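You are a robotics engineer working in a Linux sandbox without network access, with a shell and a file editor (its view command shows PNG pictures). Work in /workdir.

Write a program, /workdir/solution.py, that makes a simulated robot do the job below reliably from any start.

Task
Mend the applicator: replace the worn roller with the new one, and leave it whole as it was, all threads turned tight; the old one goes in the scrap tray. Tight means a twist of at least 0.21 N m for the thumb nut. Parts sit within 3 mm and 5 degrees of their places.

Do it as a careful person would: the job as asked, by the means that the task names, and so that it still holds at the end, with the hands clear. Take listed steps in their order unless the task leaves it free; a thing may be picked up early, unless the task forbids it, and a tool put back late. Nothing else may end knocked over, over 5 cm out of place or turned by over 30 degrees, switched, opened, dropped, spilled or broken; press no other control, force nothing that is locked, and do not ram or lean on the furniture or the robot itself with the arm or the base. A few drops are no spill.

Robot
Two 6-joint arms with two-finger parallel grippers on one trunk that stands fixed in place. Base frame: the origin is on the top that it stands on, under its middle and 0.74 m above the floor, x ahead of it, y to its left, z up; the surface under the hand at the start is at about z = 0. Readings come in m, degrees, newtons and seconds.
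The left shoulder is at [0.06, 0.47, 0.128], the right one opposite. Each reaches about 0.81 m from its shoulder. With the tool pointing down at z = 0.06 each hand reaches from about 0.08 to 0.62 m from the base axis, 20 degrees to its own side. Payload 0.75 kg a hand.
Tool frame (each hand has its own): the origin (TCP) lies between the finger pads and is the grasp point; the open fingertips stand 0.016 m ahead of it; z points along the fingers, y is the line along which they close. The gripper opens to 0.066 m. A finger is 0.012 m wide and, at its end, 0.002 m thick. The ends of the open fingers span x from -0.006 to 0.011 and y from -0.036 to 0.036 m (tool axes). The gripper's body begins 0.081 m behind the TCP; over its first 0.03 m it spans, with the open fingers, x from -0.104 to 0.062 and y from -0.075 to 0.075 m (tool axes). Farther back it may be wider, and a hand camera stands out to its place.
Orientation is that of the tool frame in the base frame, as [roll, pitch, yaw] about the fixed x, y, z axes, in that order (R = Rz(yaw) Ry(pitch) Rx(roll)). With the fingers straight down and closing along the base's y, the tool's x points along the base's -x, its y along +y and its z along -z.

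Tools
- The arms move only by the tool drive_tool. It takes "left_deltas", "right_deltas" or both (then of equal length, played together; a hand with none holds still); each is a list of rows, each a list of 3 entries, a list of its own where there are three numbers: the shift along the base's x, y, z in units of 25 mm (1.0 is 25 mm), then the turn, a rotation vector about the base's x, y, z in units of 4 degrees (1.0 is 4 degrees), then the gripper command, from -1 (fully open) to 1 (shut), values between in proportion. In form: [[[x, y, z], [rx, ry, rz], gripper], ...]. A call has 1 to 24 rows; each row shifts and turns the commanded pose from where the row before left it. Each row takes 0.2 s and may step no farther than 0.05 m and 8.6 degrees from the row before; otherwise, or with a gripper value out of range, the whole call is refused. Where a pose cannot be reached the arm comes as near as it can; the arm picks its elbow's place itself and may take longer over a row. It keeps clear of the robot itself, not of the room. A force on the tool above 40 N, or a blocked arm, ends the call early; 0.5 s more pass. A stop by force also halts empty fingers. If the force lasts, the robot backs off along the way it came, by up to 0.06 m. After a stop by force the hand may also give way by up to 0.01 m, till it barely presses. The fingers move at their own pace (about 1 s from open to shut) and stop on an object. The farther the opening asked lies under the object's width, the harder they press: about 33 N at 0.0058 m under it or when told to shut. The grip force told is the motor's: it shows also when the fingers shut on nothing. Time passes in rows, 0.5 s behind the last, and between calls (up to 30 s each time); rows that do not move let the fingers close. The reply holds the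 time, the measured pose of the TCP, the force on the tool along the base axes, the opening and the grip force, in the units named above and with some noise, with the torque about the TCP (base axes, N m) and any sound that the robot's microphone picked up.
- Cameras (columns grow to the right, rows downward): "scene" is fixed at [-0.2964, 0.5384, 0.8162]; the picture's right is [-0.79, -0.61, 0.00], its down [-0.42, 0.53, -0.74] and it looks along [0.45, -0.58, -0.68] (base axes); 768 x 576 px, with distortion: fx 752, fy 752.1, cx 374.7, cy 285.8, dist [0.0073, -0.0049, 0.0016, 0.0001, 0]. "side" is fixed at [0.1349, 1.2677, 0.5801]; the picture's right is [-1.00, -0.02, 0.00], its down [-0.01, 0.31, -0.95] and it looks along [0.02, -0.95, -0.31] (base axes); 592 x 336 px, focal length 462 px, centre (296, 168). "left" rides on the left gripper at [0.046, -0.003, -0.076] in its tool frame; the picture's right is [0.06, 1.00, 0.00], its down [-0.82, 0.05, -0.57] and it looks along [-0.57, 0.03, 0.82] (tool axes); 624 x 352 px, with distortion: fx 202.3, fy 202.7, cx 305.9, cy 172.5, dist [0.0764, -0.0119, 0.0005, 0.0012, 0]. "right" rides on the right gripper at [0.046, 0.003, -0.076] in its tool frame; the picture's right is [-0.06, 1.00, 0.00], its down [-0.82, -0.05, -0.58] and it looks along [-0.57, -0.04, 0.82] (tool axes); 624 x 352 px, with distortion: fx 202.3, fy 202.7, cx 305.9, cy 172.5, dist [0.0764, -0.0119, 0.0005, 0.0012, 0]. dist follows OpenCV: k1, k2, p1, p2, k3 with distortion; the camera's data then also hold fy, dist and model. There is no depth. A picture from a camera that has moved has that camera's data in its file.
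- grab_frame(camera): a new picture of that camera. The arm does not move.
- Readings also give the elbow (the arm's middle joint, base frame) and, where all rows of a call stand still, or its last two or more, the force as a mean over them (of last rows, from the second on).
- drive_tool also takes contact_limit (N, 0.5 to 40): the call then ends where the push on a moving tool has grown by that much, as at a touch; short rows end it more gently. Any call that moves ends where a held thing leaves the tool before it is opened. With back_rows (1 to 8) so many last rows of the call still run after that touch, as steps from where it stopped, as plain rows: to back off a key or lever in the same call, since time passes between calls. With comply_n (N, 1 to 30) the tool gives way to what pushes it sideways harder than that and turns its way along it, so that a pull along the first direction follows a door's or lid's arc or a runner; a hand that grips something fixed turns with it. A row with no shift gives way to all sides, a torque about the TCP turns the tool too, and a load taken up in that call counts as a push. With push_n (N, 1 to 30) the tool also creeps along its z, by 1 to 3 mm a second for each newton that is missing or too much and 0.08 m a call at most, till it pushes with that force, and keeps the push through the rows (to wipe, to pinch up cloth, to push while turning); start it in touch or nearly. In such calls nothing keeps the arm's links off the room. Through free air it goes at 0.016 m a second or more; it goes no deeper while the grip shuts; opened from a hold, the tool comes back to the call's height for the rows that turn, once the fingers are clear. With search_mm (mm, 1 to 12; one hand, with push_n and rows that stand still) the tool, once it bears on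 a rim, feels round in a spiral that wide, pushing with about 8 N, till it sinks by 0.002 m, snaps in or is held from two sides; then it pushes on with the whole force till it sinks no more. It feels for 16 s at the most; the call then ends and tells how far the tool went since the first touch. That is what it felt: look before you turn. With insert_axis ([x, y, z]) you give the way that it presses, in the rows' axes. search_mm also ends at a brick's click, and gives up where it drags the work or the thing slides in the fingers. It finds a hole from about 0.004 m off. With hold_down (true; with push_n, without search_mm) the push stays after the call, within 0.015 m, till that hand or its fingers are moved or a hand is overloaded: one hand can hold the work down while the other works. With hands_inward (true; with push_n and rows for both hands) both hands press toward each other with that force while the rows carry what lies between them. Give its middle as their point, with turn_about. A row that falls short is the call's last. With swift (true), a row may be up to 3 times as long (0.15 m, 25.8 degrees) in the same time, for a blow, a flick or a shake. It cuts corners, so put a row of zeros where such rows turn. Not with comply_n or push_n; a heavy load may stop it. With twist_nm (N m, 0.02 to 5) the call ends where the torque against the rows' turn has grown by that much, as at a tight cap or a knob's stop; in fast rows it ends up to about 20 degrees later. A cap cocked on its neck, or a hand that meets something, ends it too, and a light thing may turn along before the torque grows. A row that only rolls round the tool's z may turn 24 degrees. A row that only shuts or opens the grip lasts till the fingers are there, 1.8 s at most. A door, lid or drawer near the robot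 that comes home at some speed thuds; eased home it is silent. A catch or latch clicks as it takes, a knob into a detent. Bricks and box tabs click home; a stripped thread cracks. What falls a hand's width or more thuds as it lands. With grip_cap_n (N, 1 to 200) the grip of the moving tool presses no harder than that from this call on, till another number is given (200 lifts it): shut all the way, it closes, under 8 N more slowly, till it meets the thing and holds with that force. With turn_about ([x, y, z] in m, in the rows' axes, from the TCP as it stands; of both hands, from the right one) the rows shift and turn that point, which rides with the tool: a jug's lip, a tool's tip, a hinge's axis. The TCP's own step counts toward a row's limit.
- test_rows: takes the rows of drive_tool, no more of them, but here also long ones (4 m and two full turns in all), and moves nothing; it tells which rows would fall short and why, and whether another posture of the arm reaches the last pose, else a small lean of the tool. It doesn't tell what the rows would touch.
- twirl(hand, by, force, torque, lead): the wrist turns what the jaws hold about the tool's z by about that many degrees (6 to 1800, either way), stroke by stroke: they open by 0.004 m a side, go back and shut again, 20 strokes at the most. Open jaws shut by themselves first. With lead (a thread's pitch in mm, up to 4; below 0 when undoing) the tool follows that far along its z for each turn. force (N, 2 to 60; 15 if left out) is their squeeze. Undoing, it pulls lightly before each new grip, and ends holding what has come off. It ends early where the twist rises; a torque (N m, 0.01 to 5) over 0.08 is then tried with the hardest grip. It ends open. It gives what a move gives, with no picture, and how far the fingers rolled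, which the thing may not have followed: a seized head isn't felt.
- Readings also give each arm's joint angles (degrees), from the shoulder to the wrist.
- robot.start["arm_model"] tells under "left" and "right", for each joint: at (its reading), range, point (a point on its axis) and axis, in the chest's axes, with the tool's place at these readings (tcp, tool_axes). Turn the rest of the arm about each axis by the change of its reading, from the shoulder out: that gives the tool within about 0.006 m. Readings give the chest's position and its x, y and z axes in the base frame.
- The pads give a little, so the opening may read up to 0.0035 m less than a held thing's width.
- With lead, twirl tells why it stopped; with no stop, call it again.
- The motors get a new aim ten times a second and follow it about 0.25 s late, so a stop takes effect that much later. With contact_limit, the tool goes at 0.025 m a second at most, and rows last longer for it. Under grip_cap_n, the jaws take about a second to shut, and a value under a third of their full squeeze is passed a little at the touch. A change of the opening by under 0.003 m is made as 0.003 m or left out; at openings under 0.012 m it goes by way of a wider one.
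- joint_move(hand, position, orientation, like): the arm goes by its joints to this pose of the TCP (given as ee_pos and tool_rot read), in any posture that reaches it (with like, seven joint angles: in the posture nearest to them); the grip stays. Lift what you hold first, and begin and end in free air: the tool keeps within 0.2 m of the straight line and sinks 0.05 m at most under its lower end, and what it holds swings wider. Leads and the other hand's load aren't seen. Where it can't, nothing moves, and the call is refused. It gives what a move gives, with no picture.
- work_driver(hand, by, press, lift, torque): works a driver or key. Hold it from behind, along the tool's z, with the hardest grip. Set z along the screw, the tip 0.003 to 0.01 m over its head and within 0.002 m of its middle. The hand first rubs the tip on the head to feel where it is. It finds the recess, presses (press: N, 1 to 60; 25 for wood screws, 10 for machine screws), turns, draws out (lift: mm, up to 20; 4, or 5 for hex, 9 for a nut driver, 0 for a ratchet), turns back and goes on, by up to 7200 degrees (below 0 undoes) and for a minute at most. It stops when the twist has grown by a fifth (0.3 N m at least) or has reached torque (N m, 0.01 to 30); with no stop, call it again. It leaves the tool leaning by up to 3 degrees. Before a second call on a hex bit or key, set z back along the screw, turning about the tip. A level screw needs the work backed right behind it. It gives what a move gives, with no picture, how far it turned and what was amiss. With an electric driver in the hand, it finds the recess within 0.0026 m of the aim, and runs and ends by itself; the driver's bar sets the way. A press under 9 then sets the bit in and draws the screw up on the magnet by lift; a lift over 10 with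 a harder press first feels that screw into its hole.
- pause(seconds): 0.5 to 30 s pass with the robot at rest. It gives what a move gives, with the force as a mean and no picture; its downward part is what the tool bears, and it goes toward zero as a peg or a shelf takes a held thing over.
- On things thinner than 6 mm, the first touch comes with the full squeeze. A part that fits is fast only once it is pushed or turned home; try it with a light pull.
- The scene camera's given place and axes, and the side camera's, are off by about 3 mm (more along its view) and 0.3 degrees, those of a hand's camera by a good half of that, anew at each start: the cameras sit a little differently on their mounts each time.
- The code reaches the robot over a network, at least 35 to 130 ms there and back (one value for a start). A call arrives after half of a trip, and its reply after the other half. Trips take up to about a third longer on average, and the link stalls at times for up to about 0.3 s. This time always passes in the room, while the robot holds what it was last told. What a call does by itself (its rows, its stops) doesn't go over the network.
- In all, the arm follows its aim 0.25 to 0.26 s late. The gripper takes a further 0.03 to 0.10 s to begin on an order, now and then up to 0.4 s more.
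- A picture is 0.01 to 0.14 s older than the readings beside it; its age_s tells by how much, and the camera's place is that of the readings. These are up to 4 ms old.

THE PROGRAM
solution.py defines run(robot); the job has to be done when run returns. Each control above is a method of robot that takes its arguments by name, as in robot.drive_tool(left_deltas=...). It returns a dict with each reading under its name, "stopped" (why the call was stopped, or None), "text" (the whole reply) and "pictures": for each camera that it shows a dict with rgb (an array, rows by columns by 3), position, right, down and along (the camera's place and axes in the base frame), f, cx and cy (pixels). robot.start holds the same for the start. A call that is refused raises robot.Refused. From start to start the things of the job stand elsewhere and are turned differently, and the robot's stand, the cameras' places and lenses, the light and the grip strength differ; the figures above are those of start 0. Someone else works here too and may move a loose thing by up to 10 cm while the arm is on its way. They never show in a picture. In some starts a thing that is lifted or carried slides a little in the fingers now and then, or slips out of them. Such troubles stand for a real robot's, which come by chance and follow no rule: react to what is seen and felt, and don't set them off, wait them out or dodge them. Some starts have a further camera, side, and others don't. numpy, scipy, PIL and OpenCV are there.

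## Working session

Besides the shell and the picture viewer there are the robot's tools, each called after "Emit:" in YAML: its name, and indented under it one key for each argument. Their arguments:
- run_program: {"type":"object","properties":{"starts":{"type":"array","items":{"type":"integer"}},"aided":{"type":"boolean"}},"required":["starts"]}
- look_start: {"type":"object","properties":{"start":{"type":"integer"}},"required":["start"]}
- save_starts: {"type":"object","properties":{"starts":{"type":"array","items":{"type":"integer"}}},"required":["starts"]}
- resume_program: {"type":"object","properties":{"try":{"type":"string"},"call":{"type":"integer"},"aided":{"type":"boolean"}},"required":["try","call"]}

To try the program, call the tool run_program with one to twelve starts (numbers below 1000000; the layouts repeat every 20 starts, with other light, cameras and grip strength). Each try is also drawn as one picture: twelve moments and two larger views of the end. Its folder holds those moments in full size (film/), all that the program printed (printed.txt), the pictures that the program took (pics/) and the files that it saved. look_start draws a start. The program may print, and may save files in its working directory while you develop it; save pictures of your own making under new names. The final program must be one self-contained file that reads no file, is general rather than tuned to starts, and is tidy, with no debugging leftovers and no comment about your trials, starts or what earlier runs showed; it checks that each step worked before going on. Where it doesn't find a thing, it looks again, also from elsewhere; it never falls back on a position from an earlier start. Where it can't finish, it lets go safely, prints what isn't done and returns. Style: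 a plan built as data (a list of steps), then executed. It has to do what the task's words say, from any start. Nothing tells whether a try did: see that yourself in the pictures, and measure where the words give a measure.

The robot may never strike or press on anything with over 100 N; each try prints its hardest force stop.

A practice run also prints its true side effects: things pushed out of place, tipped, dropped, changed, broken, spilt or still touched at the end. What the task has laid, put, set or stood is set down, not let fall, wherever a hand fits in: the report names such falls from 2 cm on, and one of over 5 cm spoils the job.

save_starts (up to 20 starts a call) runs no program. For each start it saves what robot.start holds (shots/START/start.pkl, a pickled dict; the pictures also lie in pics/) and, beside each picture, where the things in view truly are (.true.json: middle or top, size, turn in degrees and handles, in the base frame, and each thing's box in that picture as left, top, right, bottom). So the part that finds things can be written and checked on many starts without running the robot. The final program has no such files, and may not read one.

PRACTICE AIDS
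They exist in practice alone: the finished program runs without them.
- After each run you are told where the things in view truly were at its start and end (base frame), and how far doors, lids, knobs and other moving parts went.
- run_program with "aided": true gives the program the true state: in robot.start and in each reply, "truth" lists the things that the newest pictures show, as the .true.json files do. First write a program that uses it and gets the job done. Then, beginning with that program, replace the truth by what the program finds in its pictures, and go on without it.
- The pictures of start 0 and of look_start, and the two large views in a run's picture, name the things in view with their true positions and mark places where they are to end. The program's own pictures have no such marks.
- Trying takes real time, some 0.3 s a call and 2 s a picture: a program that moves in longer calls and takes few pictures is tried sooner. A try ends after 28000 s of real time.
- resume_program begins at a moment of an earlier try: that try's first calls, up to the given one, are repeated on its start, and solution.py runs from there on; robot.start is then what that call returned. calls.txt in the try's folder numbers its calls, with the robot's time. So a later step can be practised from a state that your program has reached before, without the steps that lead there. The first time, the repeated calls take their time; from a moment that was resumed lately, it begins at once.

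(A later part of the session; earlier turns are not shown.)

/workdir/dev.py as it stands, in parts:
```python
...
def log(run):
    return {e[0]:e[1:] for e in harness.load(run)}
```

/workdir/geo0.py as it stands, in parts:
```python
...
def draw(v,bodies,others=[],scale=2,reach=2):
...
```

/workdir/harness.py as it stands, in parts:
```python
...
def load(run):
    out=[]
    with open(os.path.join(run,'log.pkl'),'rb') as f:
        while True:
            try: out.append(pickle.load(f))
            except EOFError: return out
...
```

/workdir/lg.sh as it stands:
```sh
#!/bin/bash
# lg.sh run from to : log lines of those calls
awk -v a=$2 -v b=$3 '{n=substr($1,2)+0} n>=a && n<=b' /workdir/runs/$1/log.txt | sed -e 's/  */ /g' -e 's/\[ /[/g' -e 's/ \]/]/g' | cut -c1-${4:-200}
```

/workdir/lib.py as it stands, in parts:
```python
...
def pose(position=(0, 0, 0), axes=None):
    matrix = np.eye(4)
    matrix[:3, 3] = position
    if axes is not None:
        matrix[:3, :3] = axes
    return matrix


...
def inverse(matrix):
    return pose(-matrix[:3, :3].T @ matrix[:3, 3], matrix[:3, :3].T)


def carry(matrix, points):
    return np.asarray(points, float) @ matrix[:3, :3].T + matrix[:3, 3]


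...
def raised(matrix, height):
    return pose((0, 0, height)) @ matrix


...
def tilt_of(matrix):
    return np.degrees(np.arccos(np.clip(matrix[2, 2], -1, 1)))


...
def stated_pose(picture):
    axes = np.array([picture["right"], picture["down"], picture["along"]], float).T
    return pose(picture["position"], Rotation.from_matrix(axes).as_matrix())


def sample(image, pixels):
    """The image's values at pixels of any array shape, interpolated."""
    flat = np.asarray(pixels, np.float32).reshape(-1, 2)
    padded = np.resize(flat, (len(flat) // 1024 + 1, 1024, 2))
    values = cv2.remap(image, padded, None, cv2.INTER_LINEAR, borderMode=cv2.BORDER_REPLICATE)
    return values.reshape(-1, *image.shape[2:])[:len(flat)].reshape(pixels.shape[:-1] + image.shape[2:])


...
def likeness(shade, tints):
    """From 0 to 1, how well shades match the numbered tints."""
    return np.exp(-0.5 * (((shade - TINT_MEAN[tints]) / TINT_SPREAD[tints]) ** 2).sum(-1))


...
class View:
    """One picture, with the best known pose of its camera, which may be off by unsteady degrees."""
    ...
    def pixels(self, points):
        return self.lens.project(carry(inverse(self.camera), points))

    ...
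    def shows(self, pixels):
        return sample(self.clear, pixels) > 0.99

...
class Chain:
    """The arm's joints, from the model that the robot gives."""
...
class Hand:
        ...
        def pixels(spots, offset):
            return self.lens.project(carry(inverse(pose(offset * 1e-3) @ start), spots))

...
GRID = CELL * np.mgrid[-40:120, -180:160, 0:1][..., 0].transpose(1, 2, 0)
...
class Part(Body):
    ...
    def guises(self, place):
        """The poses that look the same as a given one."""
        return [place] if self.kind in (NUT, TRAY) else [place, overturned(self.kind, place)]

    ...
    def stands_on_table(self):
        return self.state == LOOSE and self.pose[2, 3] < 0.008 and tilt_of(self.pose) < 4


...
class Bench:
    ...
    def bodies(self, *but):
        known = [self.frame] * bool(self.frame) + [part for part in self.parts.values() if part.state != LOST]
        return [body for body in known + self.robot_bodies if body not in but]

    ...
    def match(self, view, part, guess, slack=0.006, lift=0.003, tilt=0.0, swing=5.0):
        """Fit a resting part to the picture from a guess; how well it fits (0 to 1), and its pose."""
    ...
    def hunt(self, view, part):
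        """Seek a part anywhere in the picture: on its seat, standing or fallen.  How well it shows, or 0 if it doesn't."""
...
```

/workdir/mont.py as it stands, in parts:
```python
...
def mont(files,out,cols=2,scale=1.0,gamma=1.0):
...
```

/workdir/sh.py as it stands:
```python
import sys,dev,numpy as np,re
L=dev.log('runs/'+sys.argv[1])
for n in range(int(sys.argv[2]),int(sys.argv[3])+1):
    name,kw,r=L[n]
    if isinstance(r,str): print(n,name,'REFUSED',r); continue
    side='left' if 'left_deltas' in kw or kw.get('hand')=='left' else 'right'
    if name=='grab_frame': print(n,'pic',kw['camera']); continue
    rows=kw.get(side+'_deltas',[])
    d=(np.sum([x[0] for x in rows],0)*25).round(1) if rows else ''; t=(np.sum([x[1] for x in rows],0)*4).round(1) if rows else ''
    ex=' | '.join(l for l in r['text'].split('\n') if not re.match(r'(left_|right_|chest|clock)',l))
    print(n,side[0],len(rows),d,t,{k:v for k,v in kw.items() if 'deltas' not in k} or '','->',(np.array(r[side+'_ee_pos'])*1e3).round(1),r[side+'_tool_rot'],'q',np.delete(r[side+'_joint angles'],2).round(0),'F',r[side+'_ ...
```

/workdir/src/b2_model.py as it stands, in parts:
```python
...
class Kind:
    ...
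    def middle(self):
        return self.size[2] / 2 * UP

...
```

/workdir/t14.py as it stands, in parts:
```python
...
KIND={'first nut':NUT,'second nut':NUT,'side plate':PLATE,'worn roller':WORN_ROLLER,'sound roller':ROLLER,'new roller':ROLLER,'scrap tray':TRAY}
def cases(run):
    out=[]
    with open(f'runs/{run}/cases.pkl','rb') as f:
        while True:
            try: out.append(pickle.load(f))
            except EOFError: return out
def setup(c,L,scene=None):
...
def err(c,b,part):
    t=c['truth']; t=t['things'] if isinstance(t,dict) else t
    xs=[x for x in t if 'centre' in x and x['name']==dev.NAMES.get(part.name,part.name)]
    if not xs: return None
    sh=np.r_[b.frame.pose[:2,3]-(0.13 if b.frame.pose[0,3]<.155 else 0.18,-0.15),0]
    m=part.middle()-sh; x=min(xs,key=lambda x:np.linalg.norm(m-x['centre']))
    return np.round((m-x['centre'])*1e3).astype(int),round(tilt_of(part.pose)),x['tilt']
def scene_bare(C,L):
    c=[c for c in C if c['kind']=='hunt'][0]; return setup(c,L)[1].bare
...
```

```bash
cd /workdir; python3 sh.py 017_start44 661 663 0; python3 sh.py 017_start48 597 600 0; python3 sh.py 017_start41 405 407 0;  python3 sh.py 017_start47 449 450 0; python3 sh.py 017_start47 455 455 0; cat > t16.py <<'EOF'
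import dev,glob,re,numpy as np
from lib import *
# lowest leaning poses that were reached without a stop, and those with one
for f in sorted(glob.glob('runs/017*')):
    L=dev.log(f); rows=[]
    for n,(name,kw,r) in L.items():
        if name!='drive_tool' or isinstance(r,str): continue
        s='left' if 'left_deltas' in kw else 'right'; T=pose(r[s+'_ee_pos'],Rotation.from_euler('xyz',r[s+'_tool_rot'],degrees=True).as_matrix())
        if 180-tilt_of(T)>38 and T[2,3]<0.07: rows.append((n,T[2,3],180-tilt_of(T),'cam down' if T[2,0]<0 else 'cam up','STOP' if r['stopped'] else ''))
    out={}
    for x in rows:
        k=(x[0]//25,x[3],x[4])
        if k not in out or x[1]<out[k][1]: out[k]=x
    print(f[-2:],' | '.join(f"{x[0]} z{x[1]*1e3:.0f} {x[2]:.0f} {x[3][4]} {x[4]}" for x in out.values()))
EOF
python3 t16.py
```

```text
661 r 1 [ -2.3   1.5 -14.5] [-0.2 -1.   1.8]  -> [ 246.8 -343.5   66.4] [-172.7, 49.3, 175.7] q [ 76. -14. 156. -62.  59. 129.] F [-0.8, 0.4, 2.6] w 0.0529 
662 r 1 [  0.9   0.8 -12. ] [ 0.  -0.2  0.3]  -> [ 248.7 -341.7   55.3] [-174.0, 50.1, 174.5] q [ 77. -10. 157. -66.  58. 135.] F [-2.8, -3.8, 10.9] w 0.0529 
663 r 1 [ -0.7  -0.5 -12. ] [-0.2  0.1  0.4]  -> [ 247.3 -340.5   51.9] [-179.8, 50.7, 168.2] q [ 77. -10. 158. -67.  57. 141.] F [-0.5, -0.9, 1.0] w 0.0529 
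597 r 1 [ -1.3  -0.7 -12. ] [ 0.3 -0.   0.1]  -> [  -9.3 -284.2   68.4] [-178.7, 47.6, 76.2] q [  95.   11.  124.   15.   92. -166.] F [-0.2, 0.3, 2.9] w 0.0656 
598 r 1 [ -0.5   0.1 -12. ] [0.1 0.  0.2]  -> [ -10.5 -284.1   56.6] [-178.4, 47.5, 76.9] q [  96.   12.  124.   15.   89. -167.] F [-0.6, 0.6, 0.9] w 0.0656 
599 r 1 [  0.5  -0.1 -12. ] [ 0.  -0.  -0.1]  -> [ -10.5 -284.3   45.6] [-178.3, 47.4, 77.0] q [  96.   14.  124.   15.   87. -168.] F [0.1, -0.5, 7.5] w 0.0656 
600 r 1 [  0.4   0.1 -12. ] [ 0.  -0.1 -0.1]  -> [ -10.8 -284.    45.1] [-178.4, 47.2, 76.8] q [  96.   14.  125.   15.   87. -168.] F [0.3, -0.5, 5.5] w 0.0656 
405 r 1 [ -0.7   0.1 -11.3] [ 0.   0.3 -0.2]  -> [ 321.6 -446.    74.7] [-175.3, -44.0, 176.8] q [  5.  20. 106.   1.  99.   6.] F [3.2, 1.8, 18.5] w 0.0655 
406 r 1 [ -2.1   0.9 -12. ] [0.8 0.3 0.7]  -> [ 323.9 -445.5   70.3] [-173.2, -42.8, 174.3] q [  5.  20. 106.   0.  98.   8.] F [3.0, 1.6, 29.9] w 0.0655 
407 r 1 [ -3.9   0.5 -12. ] [1.3 0.6 1.3]  -> [ 324.1 -444.3   67.6] [-171.3, -42.0, 172.8] q [  6.  20. 106.   0.  97.   9.] F [-1.5, 0.8, 1.1] w 0.0655 
449 r 0   {'hand': 'right', 'position': [0.25450038426425164, -0.36317058440529265, 0.24906299464828008], 'like': [30.347255522721667, -25.517304548238855, 0.0, 110.87985723893354, -1.732534665591288, 95.10618227813632, 27.387490469046497], 'orientation': [-178.25640520805464, 0.4251730557076657, -177.2361103680896]} -> [ 252.8 -364.1  243.9] [-178.0, -0.3, -177.4] q [ 30. -26. 112.  -2.  95.  28.] F [-2.3, -0.6, -3.0] w 0.027 
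450 r 15 [  44.2  -87.7 -148.6] [ 27.8  43.4 -54.8]  -> [ 299.1 -449.7  127.5] [-179.6, -45.4, 121.9] q [-18.   3. 118.  27.  96.  34.] F [-1.5, 0.3, 4.1] w 0.027 
455 r 3 [ -2.9  -1.8 -61.8] [1.4 0.5 1.4]  -> [ 300.8 -450.1  128.3] [178.8, -45.1, 123.4] q [-18.   3. 118.  28.  96.  33.] F [-0.2, 0.5, 0.8] w 0.027 
40 
41 224 z64 47 d  | 228 z24 47 d  | 284 z25 47 d  | 299 z48 39 u  | 407 z68 43 u STOP | 441 z69 42 u STOP | 450 z67 42 u STOP | 498 z55 50 d  | 541 z24 50 d  | 549 z35 44 u  | 555 z20 44 u 
42 249 z51 48 u  | 256 z27 49 u  | 707 z29 49 d  | 724 z30 45 u  | 726 z30 45 u  | 743 z32 52 d 
43 299 z13 42 d  | 300 z17 43 d  | 312 z23 44 u  | 337 z22 42 d  | 353 z20 41 d  | 385 z20 42 d  | 417 z20 42 d  | 433 z20 42 d  | 465 z21 43 d  | 481 z20 42 d  | 760 z38 43 u 
44 261 z24 46 d  | 274 z50 48 u  | 277 z49 48 u  | 523 z24 45 d  | 526 z21 45 d  | 598 z24 48 d  | 600 z23 48 d  | 662 z55 50 d  | 663 z52 51 d STOP | 698 z56 51 d  | 681 z54 52 d STOP | 723 z56 51 d  | 724 z52 51 d STOP | 725 z62 51 d  | 793 z26 48 d  | 812 z27 40 u  | 824 z22 53 d  | 827 z20 53 d 
45 374 z25 47 d  | 379 z23 47 d  | 393 z47 44 u 
46 399 z28 43 d  | 423 z20 44 d  | 425 z27 44 d  | 546 z26 46 d 
47 213 z66 43 d  | 258 z27 40 u  | 271 z18 50 d  | 346 z22 45 d  | 361 z39 44 u  | 444 z19 55 d  | 541 z19 46 d  | 549 z59 46 u  | 556 z43 46 u  | 616 z21 48 d  | 624 z61 46 u  | 631 z43 47 u  | 696 z18 45 d  | 700 z26 46 d  | 712 z38 44 u 
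48 343 z26 54 d  | 416 z36 49 u  | 429 z25 47 d  | 464 z28 48 d  | 482 z25 48 d  | 520 z24 47 d  | 532 z26 47 u  | 599 z46 47 d  | 622 z45 47 d STOP | 621 z45 47 d  | 632 z45 47 d  | 644 z44 47 d STOP | 654 z45 47 d  | 666 z42 47 d STOP | 680 z28 48 d  | 691 z46 45 u  | 789 z27 47 d  | 799 z47 44 u  | 802 z45 45 u  | 873 z33 48 d  | 875 z47 48 d 
49 223 z25 47 d  | 239 z24 48 d  | 257 z24 47 d  | 290 z23 46 d  | 324 z24 47 d  | 340 z24 46 d  | 359 z24 47 d  | 375 z23 48 d  | 424 z33 48 d  | 425 z37 48 d  | 444 z53 48 u  | 534 z22 45 d  | 548 z46 46 u 
50 212 z20 43 u  | 223 z44 44 d  | 225 z44 44 d  | 271 z18 44 d  | 284 z44 44 u  | 346 z19 44 d  | 372 z18 44 d  | 375 z26 44 d  | 386 z45 44 u  | 449 z27 44 d  | 453 z22 44 d 
51 393 z25 47 d  | 406 z48 47 u  | 599 z51 47 d  | 604 z24 47 d  | 617 z48 47 u  | 674 z56 50 d  | 680 z24 50 d  | 743 z26 43 d  | 767 z26 43 d  | 793 z25 43 d  | 817 z27 43 d  | 844 z25 41 d  | 871 z25 42 d  | 898 z24 42 d  | 923 z28 44 d  | 948 z24 43 d  | 950 z25 42 d  | 975 z26 43 d  | 1001 z28 41 d 
```

```bash
cd /workdir; cat > t17.py <<'EOF'
import pickle,numpy as np,cv2,mont
from lib import *
ims=[]
for n,cam,side in((0,'side','left'),(0,'scene','right'),(1,'scene','left'),(3,'scene','right')):
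    s=pickle.load(open(f'shots/{n}/start.pkl','rb'))
    if cam not in s['pictures']: continue
    p=s['pictures'][cam]; v=View(p,stated_pose(p)); T=pose(s[side+'_ee_pos'],Rotation.from_euler('xyz',s[side+'_tool_rot'],degrees=True).as_matrix())
    c=v.pixels(carry(T,(0,0,-.1))); k=3 if cam=='side' else 2; h=int(200/k)+10; x0,y0=int(c[0])-h,int(c[1])-h
    im=cv2.warpAffine(p['rgb'],np.array([[k,0,-k*x0],[0,k,-k*y0]],float),(440,440),flags=cv2.INTER_CUBIC); im=(255*(im/255)**.6).astype(np.uint8)
    for z in(-.081,-.111,-.15,-.2):
        q=(v.pixels(carry(T,[(-.104,-.075,z),(.062,-.075,z),(.062,.075,z),(-.104,.075,z)]))-(x0,y0))*k
        cv2.polylines(im,[q.astype(np.int32)],True,(255,0,0),1)
    ims.append(im)
    ch=Chain(s,side); print(carry(inverse(ch.tool),ch.points).round(3).tolist())
mont.mont(ims,'view/m.png',2,1)
EOF
python3 t17.py
```

```text
[[0.334, -0.0, 0.176], [0.335, -0.0, 0.128], [0.299, -0.001, -0.175], [0.1, -0.0, -0.192], [-0.0, 0.0, -0.2], [0.0, -0.0, -0.095]]
[[0.27, -0.212, 0.181], [0.27, -0.213, 0.133], [0.234, -0.185, -0.17], [0.078, -0.062, -0.19], [-0.0, 0.0, -0.2], [0.0, -0.0, -0.095]]
[[0.334, 0.0, 0.176], [0.335, 0.001, 0.128], [0.299, 0.0, -0.176], [0.1, 0.0, -0.192], [-0.0, 0.0, -0.2], [-0.0, 0.0, -0.095]]
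[[0.305, -0.131, 0.212], [0.305, -0.131, 0.164], [0.27, -0.116, -0.139], [0.09, -0.039, -0.18], [-0.0, -0.0, -0.2], [-0.0, -0.0, -0.095]]
```

View /workdir/view/m.png

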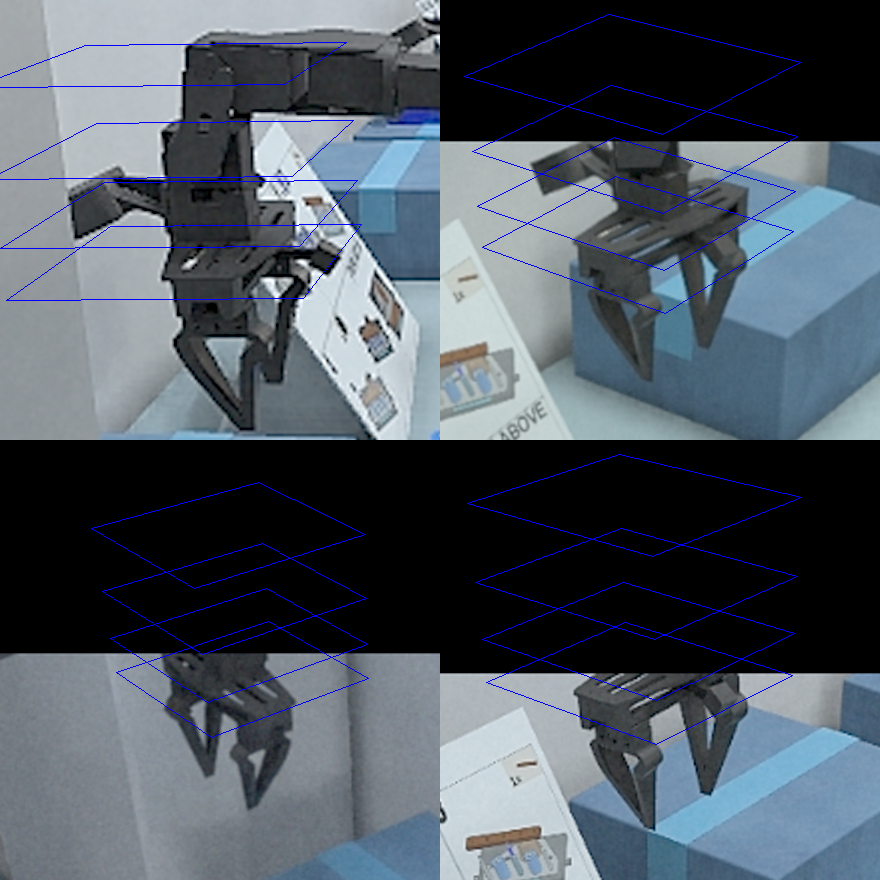

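```bash
cd /workdir; f() { ./lg.sh 017_start$1 $2 $3 185 | grep -v -E "sight|recover|travel|creep T|align" | sed -e 's/ d \[[^]]*\] | true/ | true/'; echo; }; f 43 280 340; f 48 322 375; f 49 207 242; f 51 712 770
```

```text
[280 422] !! DROP first nut []
[280 426] T: x: the first nut slipped out of the fingers
[287 434] hunt first nut 0.94 loose [201.8 -424.9 17.3] | true [308 -423 9] d [-105.7 -5.6 -0.7] tilt 180.0/0 yaw -97.0
[289 438] hunt first nut 0.99 loose [202.1 -426. 19.8] | true [308 -423 9] d [-105.3 -6.7 1.8] tilt 179.7/0 yaw -97.0
[289 438] reach_for first nut r use 2 cost 0.0115 open 0.053 lean 45 askew 0 tilt 180
[291 445] confirm first nut True 60 0.71 ag 0.82 at [203.5 -423.3 20.8] | true [308 -423 9] d [-103.9 -3.7 2.8] tilt 177.8/0 yaw -97.0
[296 448] confirm first nut True 69 0.70 ag 0.61 at [204.1 -422. 19.1] | true [308 -423 9] d [-103.3 -3. 1.1] tilt 178.8/0 yaw -97.0
[299 452] take first nut foot [-8.2 -0. 7.2] axis [39.1 0.] r tool [207.6 -411.7 18.6] yaw -116 lean 44.0 q6 169 lag [3. 2.1 1.3] w 0.0274 F [-1.6 -1.9 0.2] T -0.02
[301 453] stopover ([272.0, -369.0, 15.5], 90, 90) cpu 0.3
[303 458] load True 27 0.69 ag 0.96 foot [-8.2 0. 6.8] axis [40.7 -0.] | true [270 -363 86] d [2. -2.1 4.3] tilt 88.4/89 yaw 0.0
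[303 458] bare True [272. -369. 15.5] 90
[310 465] creep False 3 miss [-0.8 -0.4 -21.5 -0.6 0.3 0.2] r tool [272.8 -367.7 27.5] yaw -90 lean 45.4 q6 35 lag [-0.2 0.6 -6.] w 0.0274 F [-8. -8.5 27.] T 0.16
[314 465] confirm first nut True 55 0.98 ag 0.99 at [273.2 -368.6 14.] | true [272 -361 14] d [1.7 -2.3 0.2] tilt 88.7/90 yaw 0.0
[314 465] reach_for first nut r use 1 cost 0.0038 open 0.053 lean 44 askew 0 tilt 89
[316 473] confirm first nut True 59 0.65 ag 0.74 at [273.2 -363.2 17.5] | true [272 -361 14] d [1.8 3.1 3.5] tilt 90.3/90 yaw 0.0
[322 478] confirm first nut False 47 0.45 ag 0.45 at [273.2 -363.2 17.5] | true [272 -361 14] d [1.8 3.1 3.5] tilt 90.3/90 yaw 0.0
[322 478] T: x: the first nut is not where it was
[328 485] hunt first nut 0.94 loose [271.4 -366. 18.1] | true [272 -361 14] d [0.1 0.2 4.] tilt 90.8/90 yaw 0.0
[330 488] hunt first nut 0.97 loose [271.8 -366.6 17.9] | true [272 -361 14] d [0.3 -0.4 4.2] tilt 88.1/90 yaw 0.0
[330 488] reach_for first nut r use 1 cost 0.0038 open 0.053 lean 43 askew 0 tilt 88
[332 494] confirm first nut True 49 0.57 ag 0.85 at [273.1 -361.8 17.2] | true [272 -361 14] d [1.6 4.5 3.5] tilt 88.4/90 yaw 0.0
[338 499] confirm first nut False 55 0.53 ag 0.55 at [273.1 -361.8 17.2] | true [272 -361 14] d [1.6 4.5 3.5] tilt 88.4/90 yaw 0.0
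[338 499] T: x: the first nut is not where it was

[322 470] !! DROP first nut []
[322 475] T: x: the first nut slipped out of the fingers
[329 483] hunt first nut 0.85 loose [231.6 -346.4 18.8] | true [231 -345 11] d [-1.5 -1. -1.2] tilt 180.0/170 yaw 108.0
[331 487] hunt first nut 0.93 loose [231.8 -346.6 20.4] | true [231 -345 11] d [-1.7 -0.7 0.5] tilt 175.8/170 yaw 108.0
[331 487] reach_for first nut r use 2 cost 0.0115 open 0.053 lean 49 askew 1 tilt 176
[333 493] confirm first nut True 60 0.67 ag 0.83 at [233.9 -350.3 22.] | true [231 -345 11] d [0.1 -4. 2.1] tilt 172.6/170 yaw 108.0
[339 497] confirm first nut True 60 0.59 ag 0.69 at [235.2 -353.7 20.6] | true [231 -345 11] d [1.3 -7. 0.8] tilt 170.4/170 yaw 108.0
[343 502] T: x: the right hand missed the first nut
[350 511] hunt first nut 0.92 loose [229.7 -340. 21.] | true [227 -338 12] d [-0.8 -0.2 0.2] tilt 167.6/165 yaw 121.0
[352 514] hunt first nut 0.9 loose [230. -339.9 21.2] | true [227 -338 12] d [-0.8 -0.2 0.5] tilt 165.8/165 yaw 121.0
[352 514] reach_for first nut r use 2 cost 0.0235 open 0.041 lean 36 askew -10 tilt 166
[354 520] confirm first nut True 51 0.65 ag 0.79 at [230.5 -339.7 21.3] | true [227 -338 12] d [-0.4 0.4 0.7] tilt 164.2/165 yaw 121.0
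[360 525] confirm first nut False 25 0.29 ag 0.18 at [230.5 -339.7 21.3] | true [227 -338 12] d [-0.4 0.4 0.7] tilt 164.2/165 yaw 121.0
[360 525] T: x: the first nut is not where it was
[366 533] hunt first nut 0.93 loose [230.2 -339.8 20.8] | true [227 -338 12] d [-0.7 0.1 0.2] tilt 164.2/165 yaw 121.0
[368 536] hunt first nut 0.91 loose [230.3 -339.9 20.8] | true [227 -338 12] d [-0.7 0.1 0.1] tilt 164.1/165 yaw 121.0
[368 536] reach_for first nut r use 2 cost 0.0235 open 0.041 lean 35 askew -11 tilt 164
[370 542] confirm first nut True 54 0.68 ag 0.86 at [230.5 -339.8 21.3] | true [227 -338 12] d [-0.4 0.3 0.6] tilt 164.1/165 yaw 121.0

[207 281] !! DROP first nut []
[207 286] T: x: the first nut slipped out of the fingers
[214 293] hunt first nut 0.58 loose [370.2 -394.4 -0.1] | true [366 -389 14] d [7.1 -3.1 -5.1] tilt 0.0/90 yaw -128.0
[216 301] hunt first nut 0.8 loose [355.7 -385.5 14.8] | true [366 -389 14] d [-0.3 0.3 0.9] tilt 89.3/90 yaw -128.0
[216 301] reach_for first nut r use 1 cost 0.0038 open 0.053 lean 44 askew 0 tilt 89
[218 309] confirm first nut True 62 0.83 ag 0.82 at [355.7 -385.2 14.5] | true [366 -389 14] d [-0.4 0.6 0.1] tilt 92.5/90 yaw -128.0
[224 313] confirm first nut False 51 0.47 ag 0.31 at [355.7 -385.2 14.5] | true [366 -389 14] d [-0.4 0.6 0.1] tilt 92.5/90 yaw -128.0
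[224 313] T: x: the first nut is not where it was
[230 321] hunt first nut 0.85 loose [356.7 -385.1 14.4] | true [366 -389 14] d [0.7 0.7 0.4] tilt 90.0/90 yaw -128.0
[232 325] hunt first nut 0.84 loose [356.2 -385.3 14.3] | true [366 -389 14] d [0.2 0.5 0.5] tilt 89.1/90 yaw -128.0
[232 325] reach_for first nut r use 1 cost 0.0038 open 0.053 lean 44 askew 0 tilt 89
[234 332] confirm first nut True 73 0.84 ag 0.74 at [355.3 -385. 14.6] | true [366 -389 14] d [-0.8 0.7 0.2] tilt 93.0/90 yaw -128.0
[240 336] confirm first nut False 30 0.26 ag 0.29 at [355.3 -385. 14.6] | true [366 -389 14] d [-0.8 0.7 0.2] tilt 93.0/90 yaw -128.0
[240 336] T: x: the first nut is not where it was

[712 980] !! DROP worn roller []
[712 985] T: x: the worn roller slipped out of the fingers
[715 989] hunt worn roller 0.43 loose [55.8 -290. 28.8] | true [57 -256 21] d [4.7 5.5 10.3] tilt 84.8/90 yaw -13.0
[717 1001] hunt worn roller 0.0 | true [57 -256 21] d [4.7 5.5 10.3] tilt 84.8/90 yaw -13.0
[719 1010] hunt worn roller 0.0 | true [57 -256 21] d [4.7 5.5 10.3] tilt 84.8/90 yaw -13.0
[721 1020] hunt worn roller 0.6 loose [45.7 -286.4 27.] | true [57 -256 21] d [-6.9 9.6 7.2] tilt 87.6/90 yaw -13.0
[723 1032] hunt worn roller 0.0 | true [57 -256 21] d [-6.9 9.6 7.2] tilt 87.6/90 yaw -13.0
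[725 1041] hunt worn roller 0.0 | true [57 -256 21] d [-6.9 9.6 7.2] tilt 87.6/90 yaw -13.0
[727 1050] hunt worn roller 0.48 loose [56.9 -297.9 24.] | true [57 -256 21] d [3.5 -1.7 3.2] tilt 89.7/90 yaw -13.0
[729 1060] hunt worn roller 0.53 loose [53.5 -297. 21.9] | true [57 -256 21] d [0.7 -0.9 1.4] tilt 89.1/90 yaw -13.0
[731 1071] confirm new roller True 102 0.96 ag 0.87 at [69.2 -218.2 -0.6] | true [67 -205 28] d [0.1 -0.4 -0.6] tilt 0.0/180 yaw 1.0
[731 1071] reach_for worn roller l use 1 cost 0.0038 open 0.064 lean 44 askew 0 tilt 89
[735 1082] confirm worn roller True 44 0.85 ag 0.83 at [53.7 -299. 19.] | true [57 -256 21] d [0.8 -2.9 -2.2] tilt 90.3/90 yaw -13.0
[742 1087] confirm worn roller False 0 0.00 ag 0.00 at [53.7 -299. 19.] | true [57 -256 21] d [0.8 -2.9 -2.2] tilt 90.3/90 yaw -13.0
[742 1087] T: x: the worn roller is not where it was
[751 1102] hunt worn roller 0.83 loose [65.2 -241.9 19.5] | true [57 -256 21] d [-0. -0.4 -1.5] tilt 90.0/90 yaw -13.0
[753 1105] hunt worn roller 0.85 loose [53.1 -296.4 19.6] | true [57 -256 21] d [0.2 -0.3 -1.2] tilt 89.6/90 yaw -13.0
[755 1107] confirm new roller True 93 0.95 ag 0.89 at [69.2 -218.2 -1.2] | true [67 -205 28] d [0.1 -0.4 -1.2] tilt 0.0/180 yaw 1.0
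[755 1107] reach_for worn roller l use 1 cost 0.0038 open 0.064 lean 45 askew 0 tilt 90
[759 1118] confirm worn roller True 30 0.70 ag 0.80 at [54.8 -295.6 18.8] | true [57 -256 21] d [1.8 0.5 -2.2] tilt 90.1/90 yaw -13.0
[766 1124] confirm worn roller False 0 0.00 ag 0.00 at [54.8 -295.6 18.8] | true [57 -256 21] d [1.8 0.5 -2.2] tilt 90.1/90 yaw -13.0
[766 1124] T: x: the worn roller is not where it was
```

```bash
cd /workdir; cat t14.py; sed -n 1,40p geo0.py | grep -n "def draw" -A14
```

```text
"""offline hunts on logged cases: t14.py run:n[:name] ..."""
from lib import *
import pickle, geo0, mont, sys, dev, time, glob
KIND={'first nut':NUT,'second nut':NUT,'side plate':PLATE,'worn roller':WORN_ROLLER,'sound roller':ROLLER,'new roller':ROLLER,'scrap tray':TRAY}
def cases(run):
    out=[]
    with open(f'runs/{run}/cases.pkl','rb') as f:
        while True:
            try: out.append(pickle.load(f))
            except EOFError: return out
def setup(c,L,scene=None):
    pic=list(L[c['pic']][2]['pictures'].values())[0]
    v=View(pic,c['camera'],cv2.imdecode(c['hidden'],0),c['unsteady'])
    b=Bench([(.06,-.47),(.06,.47)])
    for n,p in c['others']:
        if n=='frame': b.frame=Body(FRAME,p)
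        elif n in KIND:
            q=b.parts[n]=Part(n,KIND[n],p); q.state=SEATED if p[2,3]>.012 and abs(p[0,3]-b.frame.pose[0,3])<.005 else LOOSE
    part=b.parts[c['name']]=Part(c['name'],KIND[c['name']],c.get('seat')); part.pose=c['pose']; part.state=LOST
    if scene is not None: b.bare=scene.copy()
    b.map_table(v)
    return v,b,part
def err(c,b,part):
    t=c['truth']; t=t['things'] if isinstance(t,dict) else t
    xs=[x for x in t if 'centre' in x and x['name']==dev.NAMES.get(part.name,part.name)]
    if not xs: return None
    sh=np.r_[b.frame.pose[:2,3]-(0.13 if b.frame.pose[0,3]<.155 else 0.18,-0.15),0]
    m=part.middle()-sh; x=min(xs,key=lambda x:np.linalg.norm(m-x['centre']))
    return np.round((m-x['centre'])*1e3).astype(int),round(tilt_of(part.pose)),x['tilt']
def scene_bare(C,L):
    c=[c for c in C if c['kind']=='hunt'][0]; return setup(c,L)[1].bare
if __name__=='__main__':
    ims=[]
    for a in sys.argv[1:]:
        run,ns=a.split(':'); run=run.replace('_','_start'); C=cases(run); L=dev.log('runs/'+run); bare=scene_bare(C,L)
        for c in C:
            if c['kind']=='hunt' and (str(c['n']) in ns.split(',') or ns=='all' and c['n']>20):
                v,b,part=setup(c,L,bare); t=time.time(); s=b.hunt(v,part)
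                print(run,c['n'],c['name'],'scene' if v.rgb.shape[0]>400 else 'hand',f'{s:.2f} {time.time()-t:.1f}s',*((np.round(part.middle()*1e3),err(c,b,part)) if s else ()),flush=True)
                if len(ims)<12:
                    im=geo0.draw(v,[part] if s else [],b.bodies(part),scale=1); 
                    if im.shape[0]>400: im=im[100:452,100:724].copy()
                    cv2.putText(im,f"{run} {c['n']} {s:.2f}",(5,20),0,.6,(0,255,255),2); ims.append(im)
    mont.mont(ims,'view/m.png',2 if len(ims)<9 else 3)
24:def draw(v,bodies,others=[],scale=2,reach=2):
25-    im=np.clip(v.rgb*170,0,255).astype(np.uint8)[...,::-1]
26-    im=cv2.resize(im,None,fx=scale,fy=scale,interpolation=cv2.INTER_CUBIC)
27-    pts,n,a,b=v.outline(bodies,others)
28-    if len(pts):
29-        px=v.pixels(pts); f,s=v.edges(px,n,a,b,reach)
30-        for p,q,w in zip(px,f,s):
31-            c=(0,255,0) if w>0.08 and np.linalg.norm(p-q)<1 else (0,0,255)
32-            cv2.circle(im,tuple(np.rint(((p+0.5)*scale-0.5)*16).astype(int)),12,c,-1,cv2.LINE_AA,4)
33-    return im
34-if __name__=='__main__':
35-    from mont import mont
36-    import time
37-    log=pickle.load(open('runs/002_start0/log.pkl','rb'))
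38-    ims=[]
```

```bash
cd /workdir; cat > cv.py <<'EOF'
"""case viewer: cv.py run_start:n,n ...  (re-runs the logged confirm/hunt; shows raw crop + overlay)"""
from t14 import *
ims=[]; box=int(sys.argv[1])
for a in sys.argv[2:]:
    run,ns=a.split(':'); run=run.replace('_','_start'); C=cases(run); L=dev.log('runs/'+run); bare=scene_bare(C,L)
    for c in C:
        if str(c['n']) in ns.split(',') and c['kind']!='load':
            v,b,part=setup(c,L,bare); t=time.time()
            if c['kind']=='confirm':
                part.state=c['state']; p0=part.pose; s,part.pose=b.match(v,part,p0,tilt=5.0*(not part.stands_on_table()))
            else: s=b.hunt(v,part)
            print(run,c['n'],c['kind'],c['name'],f'{s:.2f} {time.time()-t:.1f}s unsteady {v.unsteady:.1f}',err(c,b,part) if part.pose is not None else '')
            im=geo0.draw(v,[part] if part.pose is not None else [],b.bodies(part),scale=3)
            if box:
                x,y=np.clip(v.pixels(part.middle()),box,v.lens.size-box).astype(int)*3; im=im[y-3*box:y+3*box,x-3*box:x+3*box]; im=cv2.resize(im,(330,330),interpolation=cv2.INTER_AREA)
            else: im=cv2.resize(im,(624,352),interpolation=cv2.INTER_AREA)
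            im=im.copy(); cv2.putText(im,f"{run[-2:]} {c['n']} {s:.2f}",(5,20),0,.6,(0,255,255),2); ims.append(im)
mont.mont(ims,'view/m.png',4 if box else 2)
EOF
python3 cv.py 70 017_43:296,316,322 017_48:339,354,360 017_49:218,224,240 017_51:717,735,742
```

```text
017_start43 296 confirm first nut 0.43 0.4s unsteady 0.4 (array([-103,   -3,    1]), 179, 0)
017_start43 316 confirm first nut 0.48 0.3s unsteady 0.4 (array([2, 3, 3]), 90, 90)
017_start43 322 confirm first nut 0.20 0.4s unsteady 0.2 (array([1, 5, 1]), 92, 90)
017_start48 339 confirm first nut 0.40 0.4s unsteady 0.2 (array([ 1, -7,  1]), 171, 170)
017_start48 354 confirm first nut 0.52 0.3s unsteady 0.2 (array([0, 0, 1]), 164, 165)
017_start48 360 confirm first nut 0.05 0.3s unsteady 0.2 (array([-1,  4, -1]), 164, 165)
017_start49 218 confirm first nut 0.68 0.3s unsteady 0.2 (array([0, 1, 0]), 92, 90)
017_start49 224 confirm first nut 0.14 0.3s unsteady 0.3 (array([ 4, -3, -1]), 93, 90)
017_start49 240 confirm first nut 0.07 0.3s unsteady 0.2 (array([ 9, -6,  2]), 94, 90)
017_start51 717 hunt worn roller 0.00 7.4s unsteady 0.1 (array([ 5,  5, 10]), 85, 90)
017_start51 735 confirm worn roller 0.70 0.3s unsteady 0.3 (array([ 1, -3, -2]), 90, 90)
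017_start51 742 confirm worn roller 0.00 0.0s unsteady 0.3 (array([ 1, -3, -2]), 90, 90)
```

View /workdir/view/m.png

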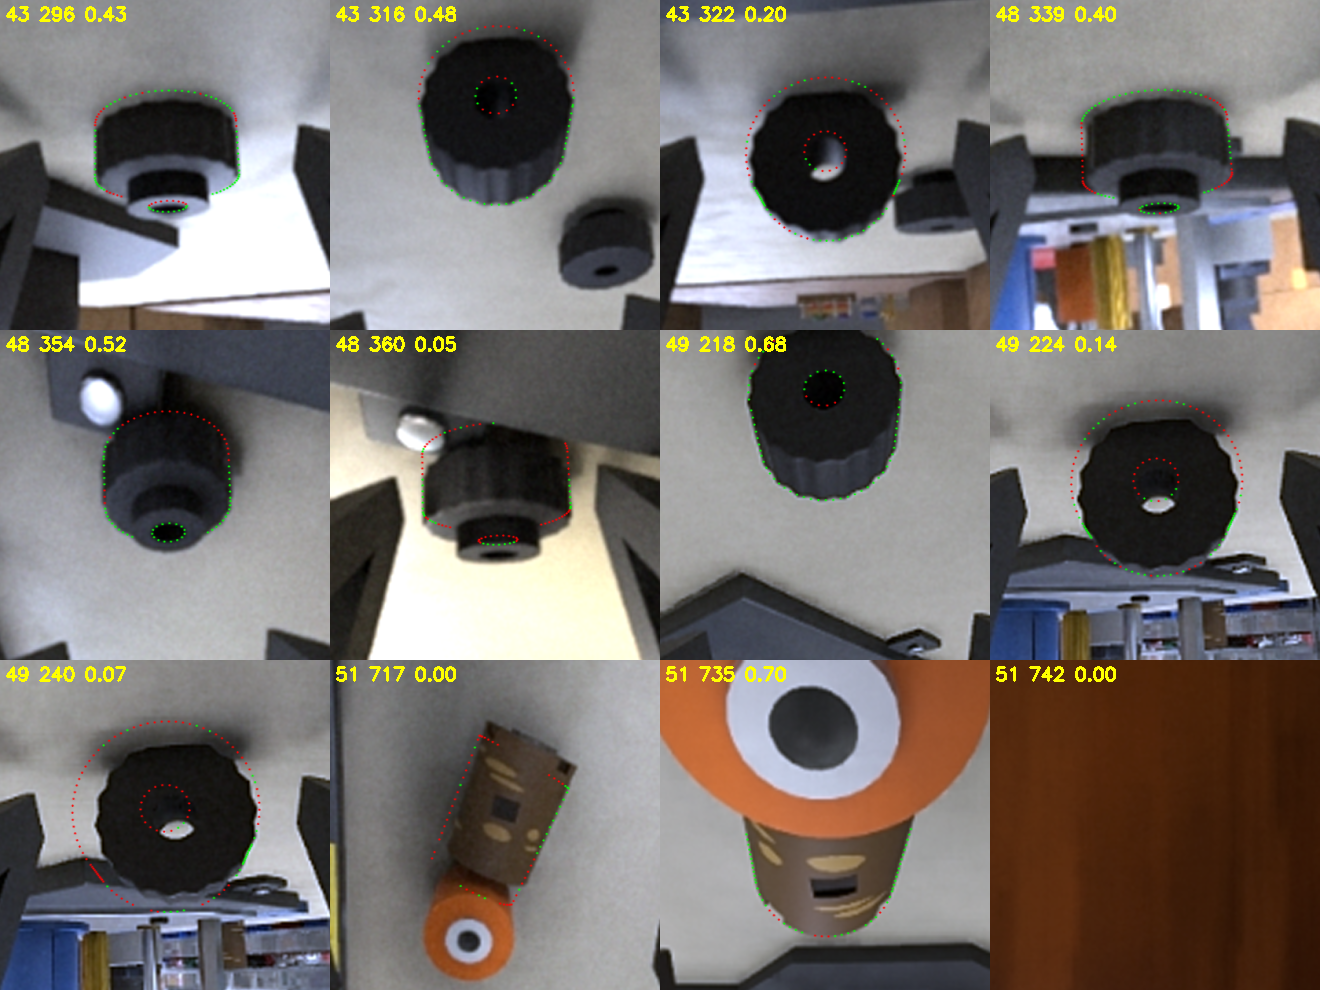

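```bash
cd /workdir; cat > hb.py <<'EOF'
"""hunt benchmark: hb.py make | hb.py run part/parts filter"""
from t14 import *
import os
if sys.argv[1]=='make':
    out=[]
    for f in sorted(glob.glob('runs/017*'))+sorted(glob.glob('runs/014*')):
        run=f.split('/')[-1]; C=cases(run); L=dev.log(f); bare=scene_bare(C,L); seen={}
        for c in C:
            if c['kind']!='hunt' or c['n']<20 or not c['truth'] or 'tray' in c['name']: continue
            t=c['truth']; t=t['things'] if isinstance(t,dict) else t
            fr=[p for n,p in c['others'] if n=='frame'][0]; sh=np.r_[fr[:2,3]-(0.13 if fr[0,3]<.155 else 0.18,-0.15),0]
            same=[carry(p,KIND[n].middle) for n,p in c['others'] if KIND.get(n) is KIND[c['name']]]
            xs=[x for x in t if 'centre' in x and x['name']==dev.NAMES.get(c['name'],c['name']) and all(np.linalg.norm(x['centre']+sh-m)>.02 for m in same)]
            pic=list(L[c['pic']][2]['pictures'].values())[0]
            x=xs[0] if xs else None
            if x:
                v=View(pic,c['camera'],cv2.imdecode(c['hidden'],0)); vis=bool(v.shows(v.pixels(x['centre']+sh)[None])[0]); dist=np.linalg.norm(x['centre']-c['camera'][:3,3])
                if not vis: continue
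            key=(c['name'],tuple(np.round(np.array(x['centre'])/.01)) if x else None); seen[key]=seen.get(key,0)+1
            if seen[key]>(3 if x else 2): continue
            c=dict(c,run=run,x=x,sh=sh,bare=np.packbits(bare),png=dict(pic,rgb=cv2.imencode('.png',pic['rgb'])[1])); del c['truth']; out.append(c)
    pickle.dump(out,open('/tmp/hb.pkl','wb')); print(len(out),{n:sum(c['name']==n for c in out) for n in KIND})
def load(c):
    L={c['pic']:(0,0,dict(pictures=dict(a=dict(c['png'],rgb=cv2.imdecode(c['png']['rgb'],1)))))}
    v,b,p=setup(c,L,np.unpackbits(c['bare']).reshape(GRID.shape[:2])>0); p.fell=True; return v,b,p
if sys.argv[1]=='run':
    k,m=map(int,sys.argv[2].split('/'))
    for c in [c for c in pickle.load(open('/tmp/hb.pkl','rb')) if sys.argv[3] in c['name']][k::m]:
        v,b,p=load(c); p.pose=p.pose if len(sys.argv)>4 else (raised(p.pose,.3) if p.pose is not None else None); t=time.time(); s=b.hunt(v,p); x=c['x']; t=time.time()-t
        if x and s:
            d=(p.middle()-c['sh']-x['centre'])*1e3; dt=min(abs(tilt_of(g)-x['tilt']) for g in p.guises(p.pose)); res='ok' if np.linalg.norm(d)<7 and dt<12 else 'near' if np.linalg.norm(d)<25 else 'WRONG'
        else: res='MISS' if x else 'FALSE' if s else 'ok'; d=np.zeros(3); dt=0
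        print(res,c['run'][2]+c['run'][-3:].replace('t','_'),c['n'],'S' if v.rgb.shape[0]>400 else 'h',f'{s:.2f} {t:.0f}s',d.round().astype(int),round(dt),x and (np.round(np.array(x['centre'])*1e3).astype(int).tolist(),x['tilt']),flush=True)
EOF
cat > hb.sh <<'EOF'
export OMP_NUM_THREADS=1 OPENBLAS_NUM_THREADS=1
python3 hb.py run 0/2 "$@" > /tmp/h0 & python3 hb.py run 1/2 "$@" > /tmp/h1; wait
cat /tmp/h0 /tmp/h1 | sort -k2,3 > "/tmp/h_$1"; awk '{c[$1]++; t+=$6} END {for(k in c) printf "%s %d  ",k,c[k]; print "time",t}' "/tmp/h_$1"; grep -v ^ok "/tmp/h_$1" | tr -s ' '
EOF
python3 hb.py make; bash hb.sh worn; bash hb.sh "new roller"
```

```text
215 {'first nut': 33, 'second nut': 33, 'side plate': 52, 'worn roller': 34, 'sound roller': 0, 'new roller': 63, 'scrap tray': 0}
MISS 9  near 5  WRONG 3  ok 17  time 158
MISS 7_41 612 h 0.00 7s [0 0 0] 0 ([98, -176, 36], 1)
WRONG 7_41 614 h 0.93 1s [ -9 -122 -8] 1 ([98, -176, 36], 1)
WRONG 7_41 616 h 0.87 1s [ -8 -122 -9] 1 ([98, -176, 36], 1)
MISS 7_41 696 h 0.00 7s [0 0 0] 0 ([86, -249, 20], 90)
near 7_41 698 h 0.44 7s [-1 -3 9] 13 ([86, -249, 20], 90)
near 7_41 700 h 0.40 8s [-2 -4 13] 1 ([86, -249, 20], 90)
MISS 7_45 226 h 0.00 7s [0 0 0] 0 ([43, -240, 28], 180)
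MISS 7_45 457 h 0.00 6s [0 0 0] 0 ([101, -190, 28], 180)
MISS 7_45 459 h 0.00 5s [0 0 0] 0 ([101, -190, 28], 180)
MISS 7_45 461 S 0.00 8s [0 0 0] 0 ([101, -190, 28], 180)
WRONG 7_46 609 h 0.58 8s [ 2 111 15] 29 ([42, -180, 21], 90)
near 7_47 527 S 0.80 5s [-9 -5 10] 16 ([-48, -333, 21], 90)
MISS 7_50 195 h 0.00 7s [0 0 0] 0 ([-112, -362, 21], 90)
near 7_50 199 S 0.53 8s [-4 15 7] 5 ([-112, -362, 21], 90)
near 7_51 715 h 0.43 7s [ 5 5 10] 5 ([57, -256, 21], 90)
MISS 7_51 717 h 0.00 7s [0 0 0] 0 ([57, -256, 21], 90)
MISS 7_51 721 S 0.00 8s [0 0 0] 0 ([57, -256, 21], 90)
MISS 6  near 4  ok 53  time 278
near 4_22 212 S 0.62 9s [-5 6 1] 7 ([359, -63, 21], 90)
MISS 7_40 293 h 0.00 1s [0 0 0] 0 ([-304, -136, -712], 0)
MISS 7_40 295 h 0.00 1s [0 0 0] 0 ([-304, -136, -712], 0)
MISS 7_40 297 h 0.00 0s [0 0 0] 0 ([-304, -136, -712], 0)
near 7_44 208 h 0.58 8s [-1 -1 6] 13 ([83, -43, 21], 90)
near 7_48 858 S 0.83 5s [-3 -2 7] 6 ([132, -349, 20], 90)
MISS 7_49 597 h 0.00 4s [0 0 0] 0 ([-341, 335, -719], 90)
MISS 7_49 607 h 0.00 6s [0 0 0] 0 ([-341, 335, -719], 90)
MISS 7_49 622 h 0.00 1s [0 0 0] 0 ([-341, 335, -719], 90)
near 7_50 256 S 0.77 9s [-4 12 5] 3 ([-56, -280, 21], 90)
```

```bash
cd /workdir; cat > hv.py <<'EOF'
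import sys; ARGS=sys.argv[1:]; sys.argv[1:]=['x']
from hb import *
ims=[]
for c in pickle.load(open('/tmp/hb.pkl','rb')):
    if f"{c['run'][-2:]}:{c['n']}" in ARGS:
        v,b,p=load(c); x=c['x']; m=x['centre']+c['sh']; px=v.pixels(m)
        pat=sample(v.shade,px+np.mgrid[-6:7,-6:7].reshape(2,-1).T*.2/np.linalg.norm(m-v.camera[:3,3])*v.lens.focal[0]/202)
        print(c['run'][-2:],c['n'],np.percentile(pat,[20,50,80],axis=0).T.round(3).tolist())
        im=np.clip(v.rgb*170,0,255).astype(np.uint8)[...,::-1]; lk=np.dstack([(255*likeness(v.shade,TINT_NUMBER[p.kind.tint])**.5).astype(np.uint8)]*3)
        h=60; x0,y0=np.clip(px,h,v.lens.size-h).astype(int)
        for i in(im,lk):
            i=cv2.resize(i[y0-h:y0+h,x0-h:x0+h],(220,220)); cv2.putText(i,f"{c['run'][-2:]} {c['n']}",(5,20),0,.6,(0,255,255),2); ims.append(i)
mont.mont(ims,'view/m.png',6)
EOF
python3 hv.py 41:612 41:696 41:700 45:226 45:457 45:461 46:609 50:195 51:717
```

```text
41 612 [[-0.21, -0.176, -0.146], [0.002, 0.004, 0.005], [0.001, 0.002, 0.004]]
41 696 [[-1.112, -0.906, -0.719], [0.09, 0.111, 0.141], [-0.011, -0.006, 0.005]]
41 700 [[-1.081, -1.029, -1.0], [0.112, 0.12, 0.127], [-0.01, -0.007, -0.004]]
45 226 [[-0.68, -0.168, 0.015], [-0.026, -0.02, 0.023], [-0.006, -0.004, -0.002]]
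45 457 [[-0.761, -0.689, -0.612], [-0.353, -0.327, -0.307], [-0.068, -0.066, -0.063]]
45 461 [[-1.068, -0.977, -0.471], [-0.306, -0.169, -0.111], [-0.062, -0.045, -0.035]]
46 609 [[-0.533, -0.471, -0.407], [-0.001, 0.002, 0.004], [-0.004, -0.002, -0.001]]
50 195 [[-0.894, -0.839, -0.798], [0.114, 0.129, 0.138], [-0.012, -0.008, -0.006]]
51 717 [[-1.512, -1.435, -1.077], [0.028, 0.073, 0.093], [-0.014, -0.011, -0.007]]
```

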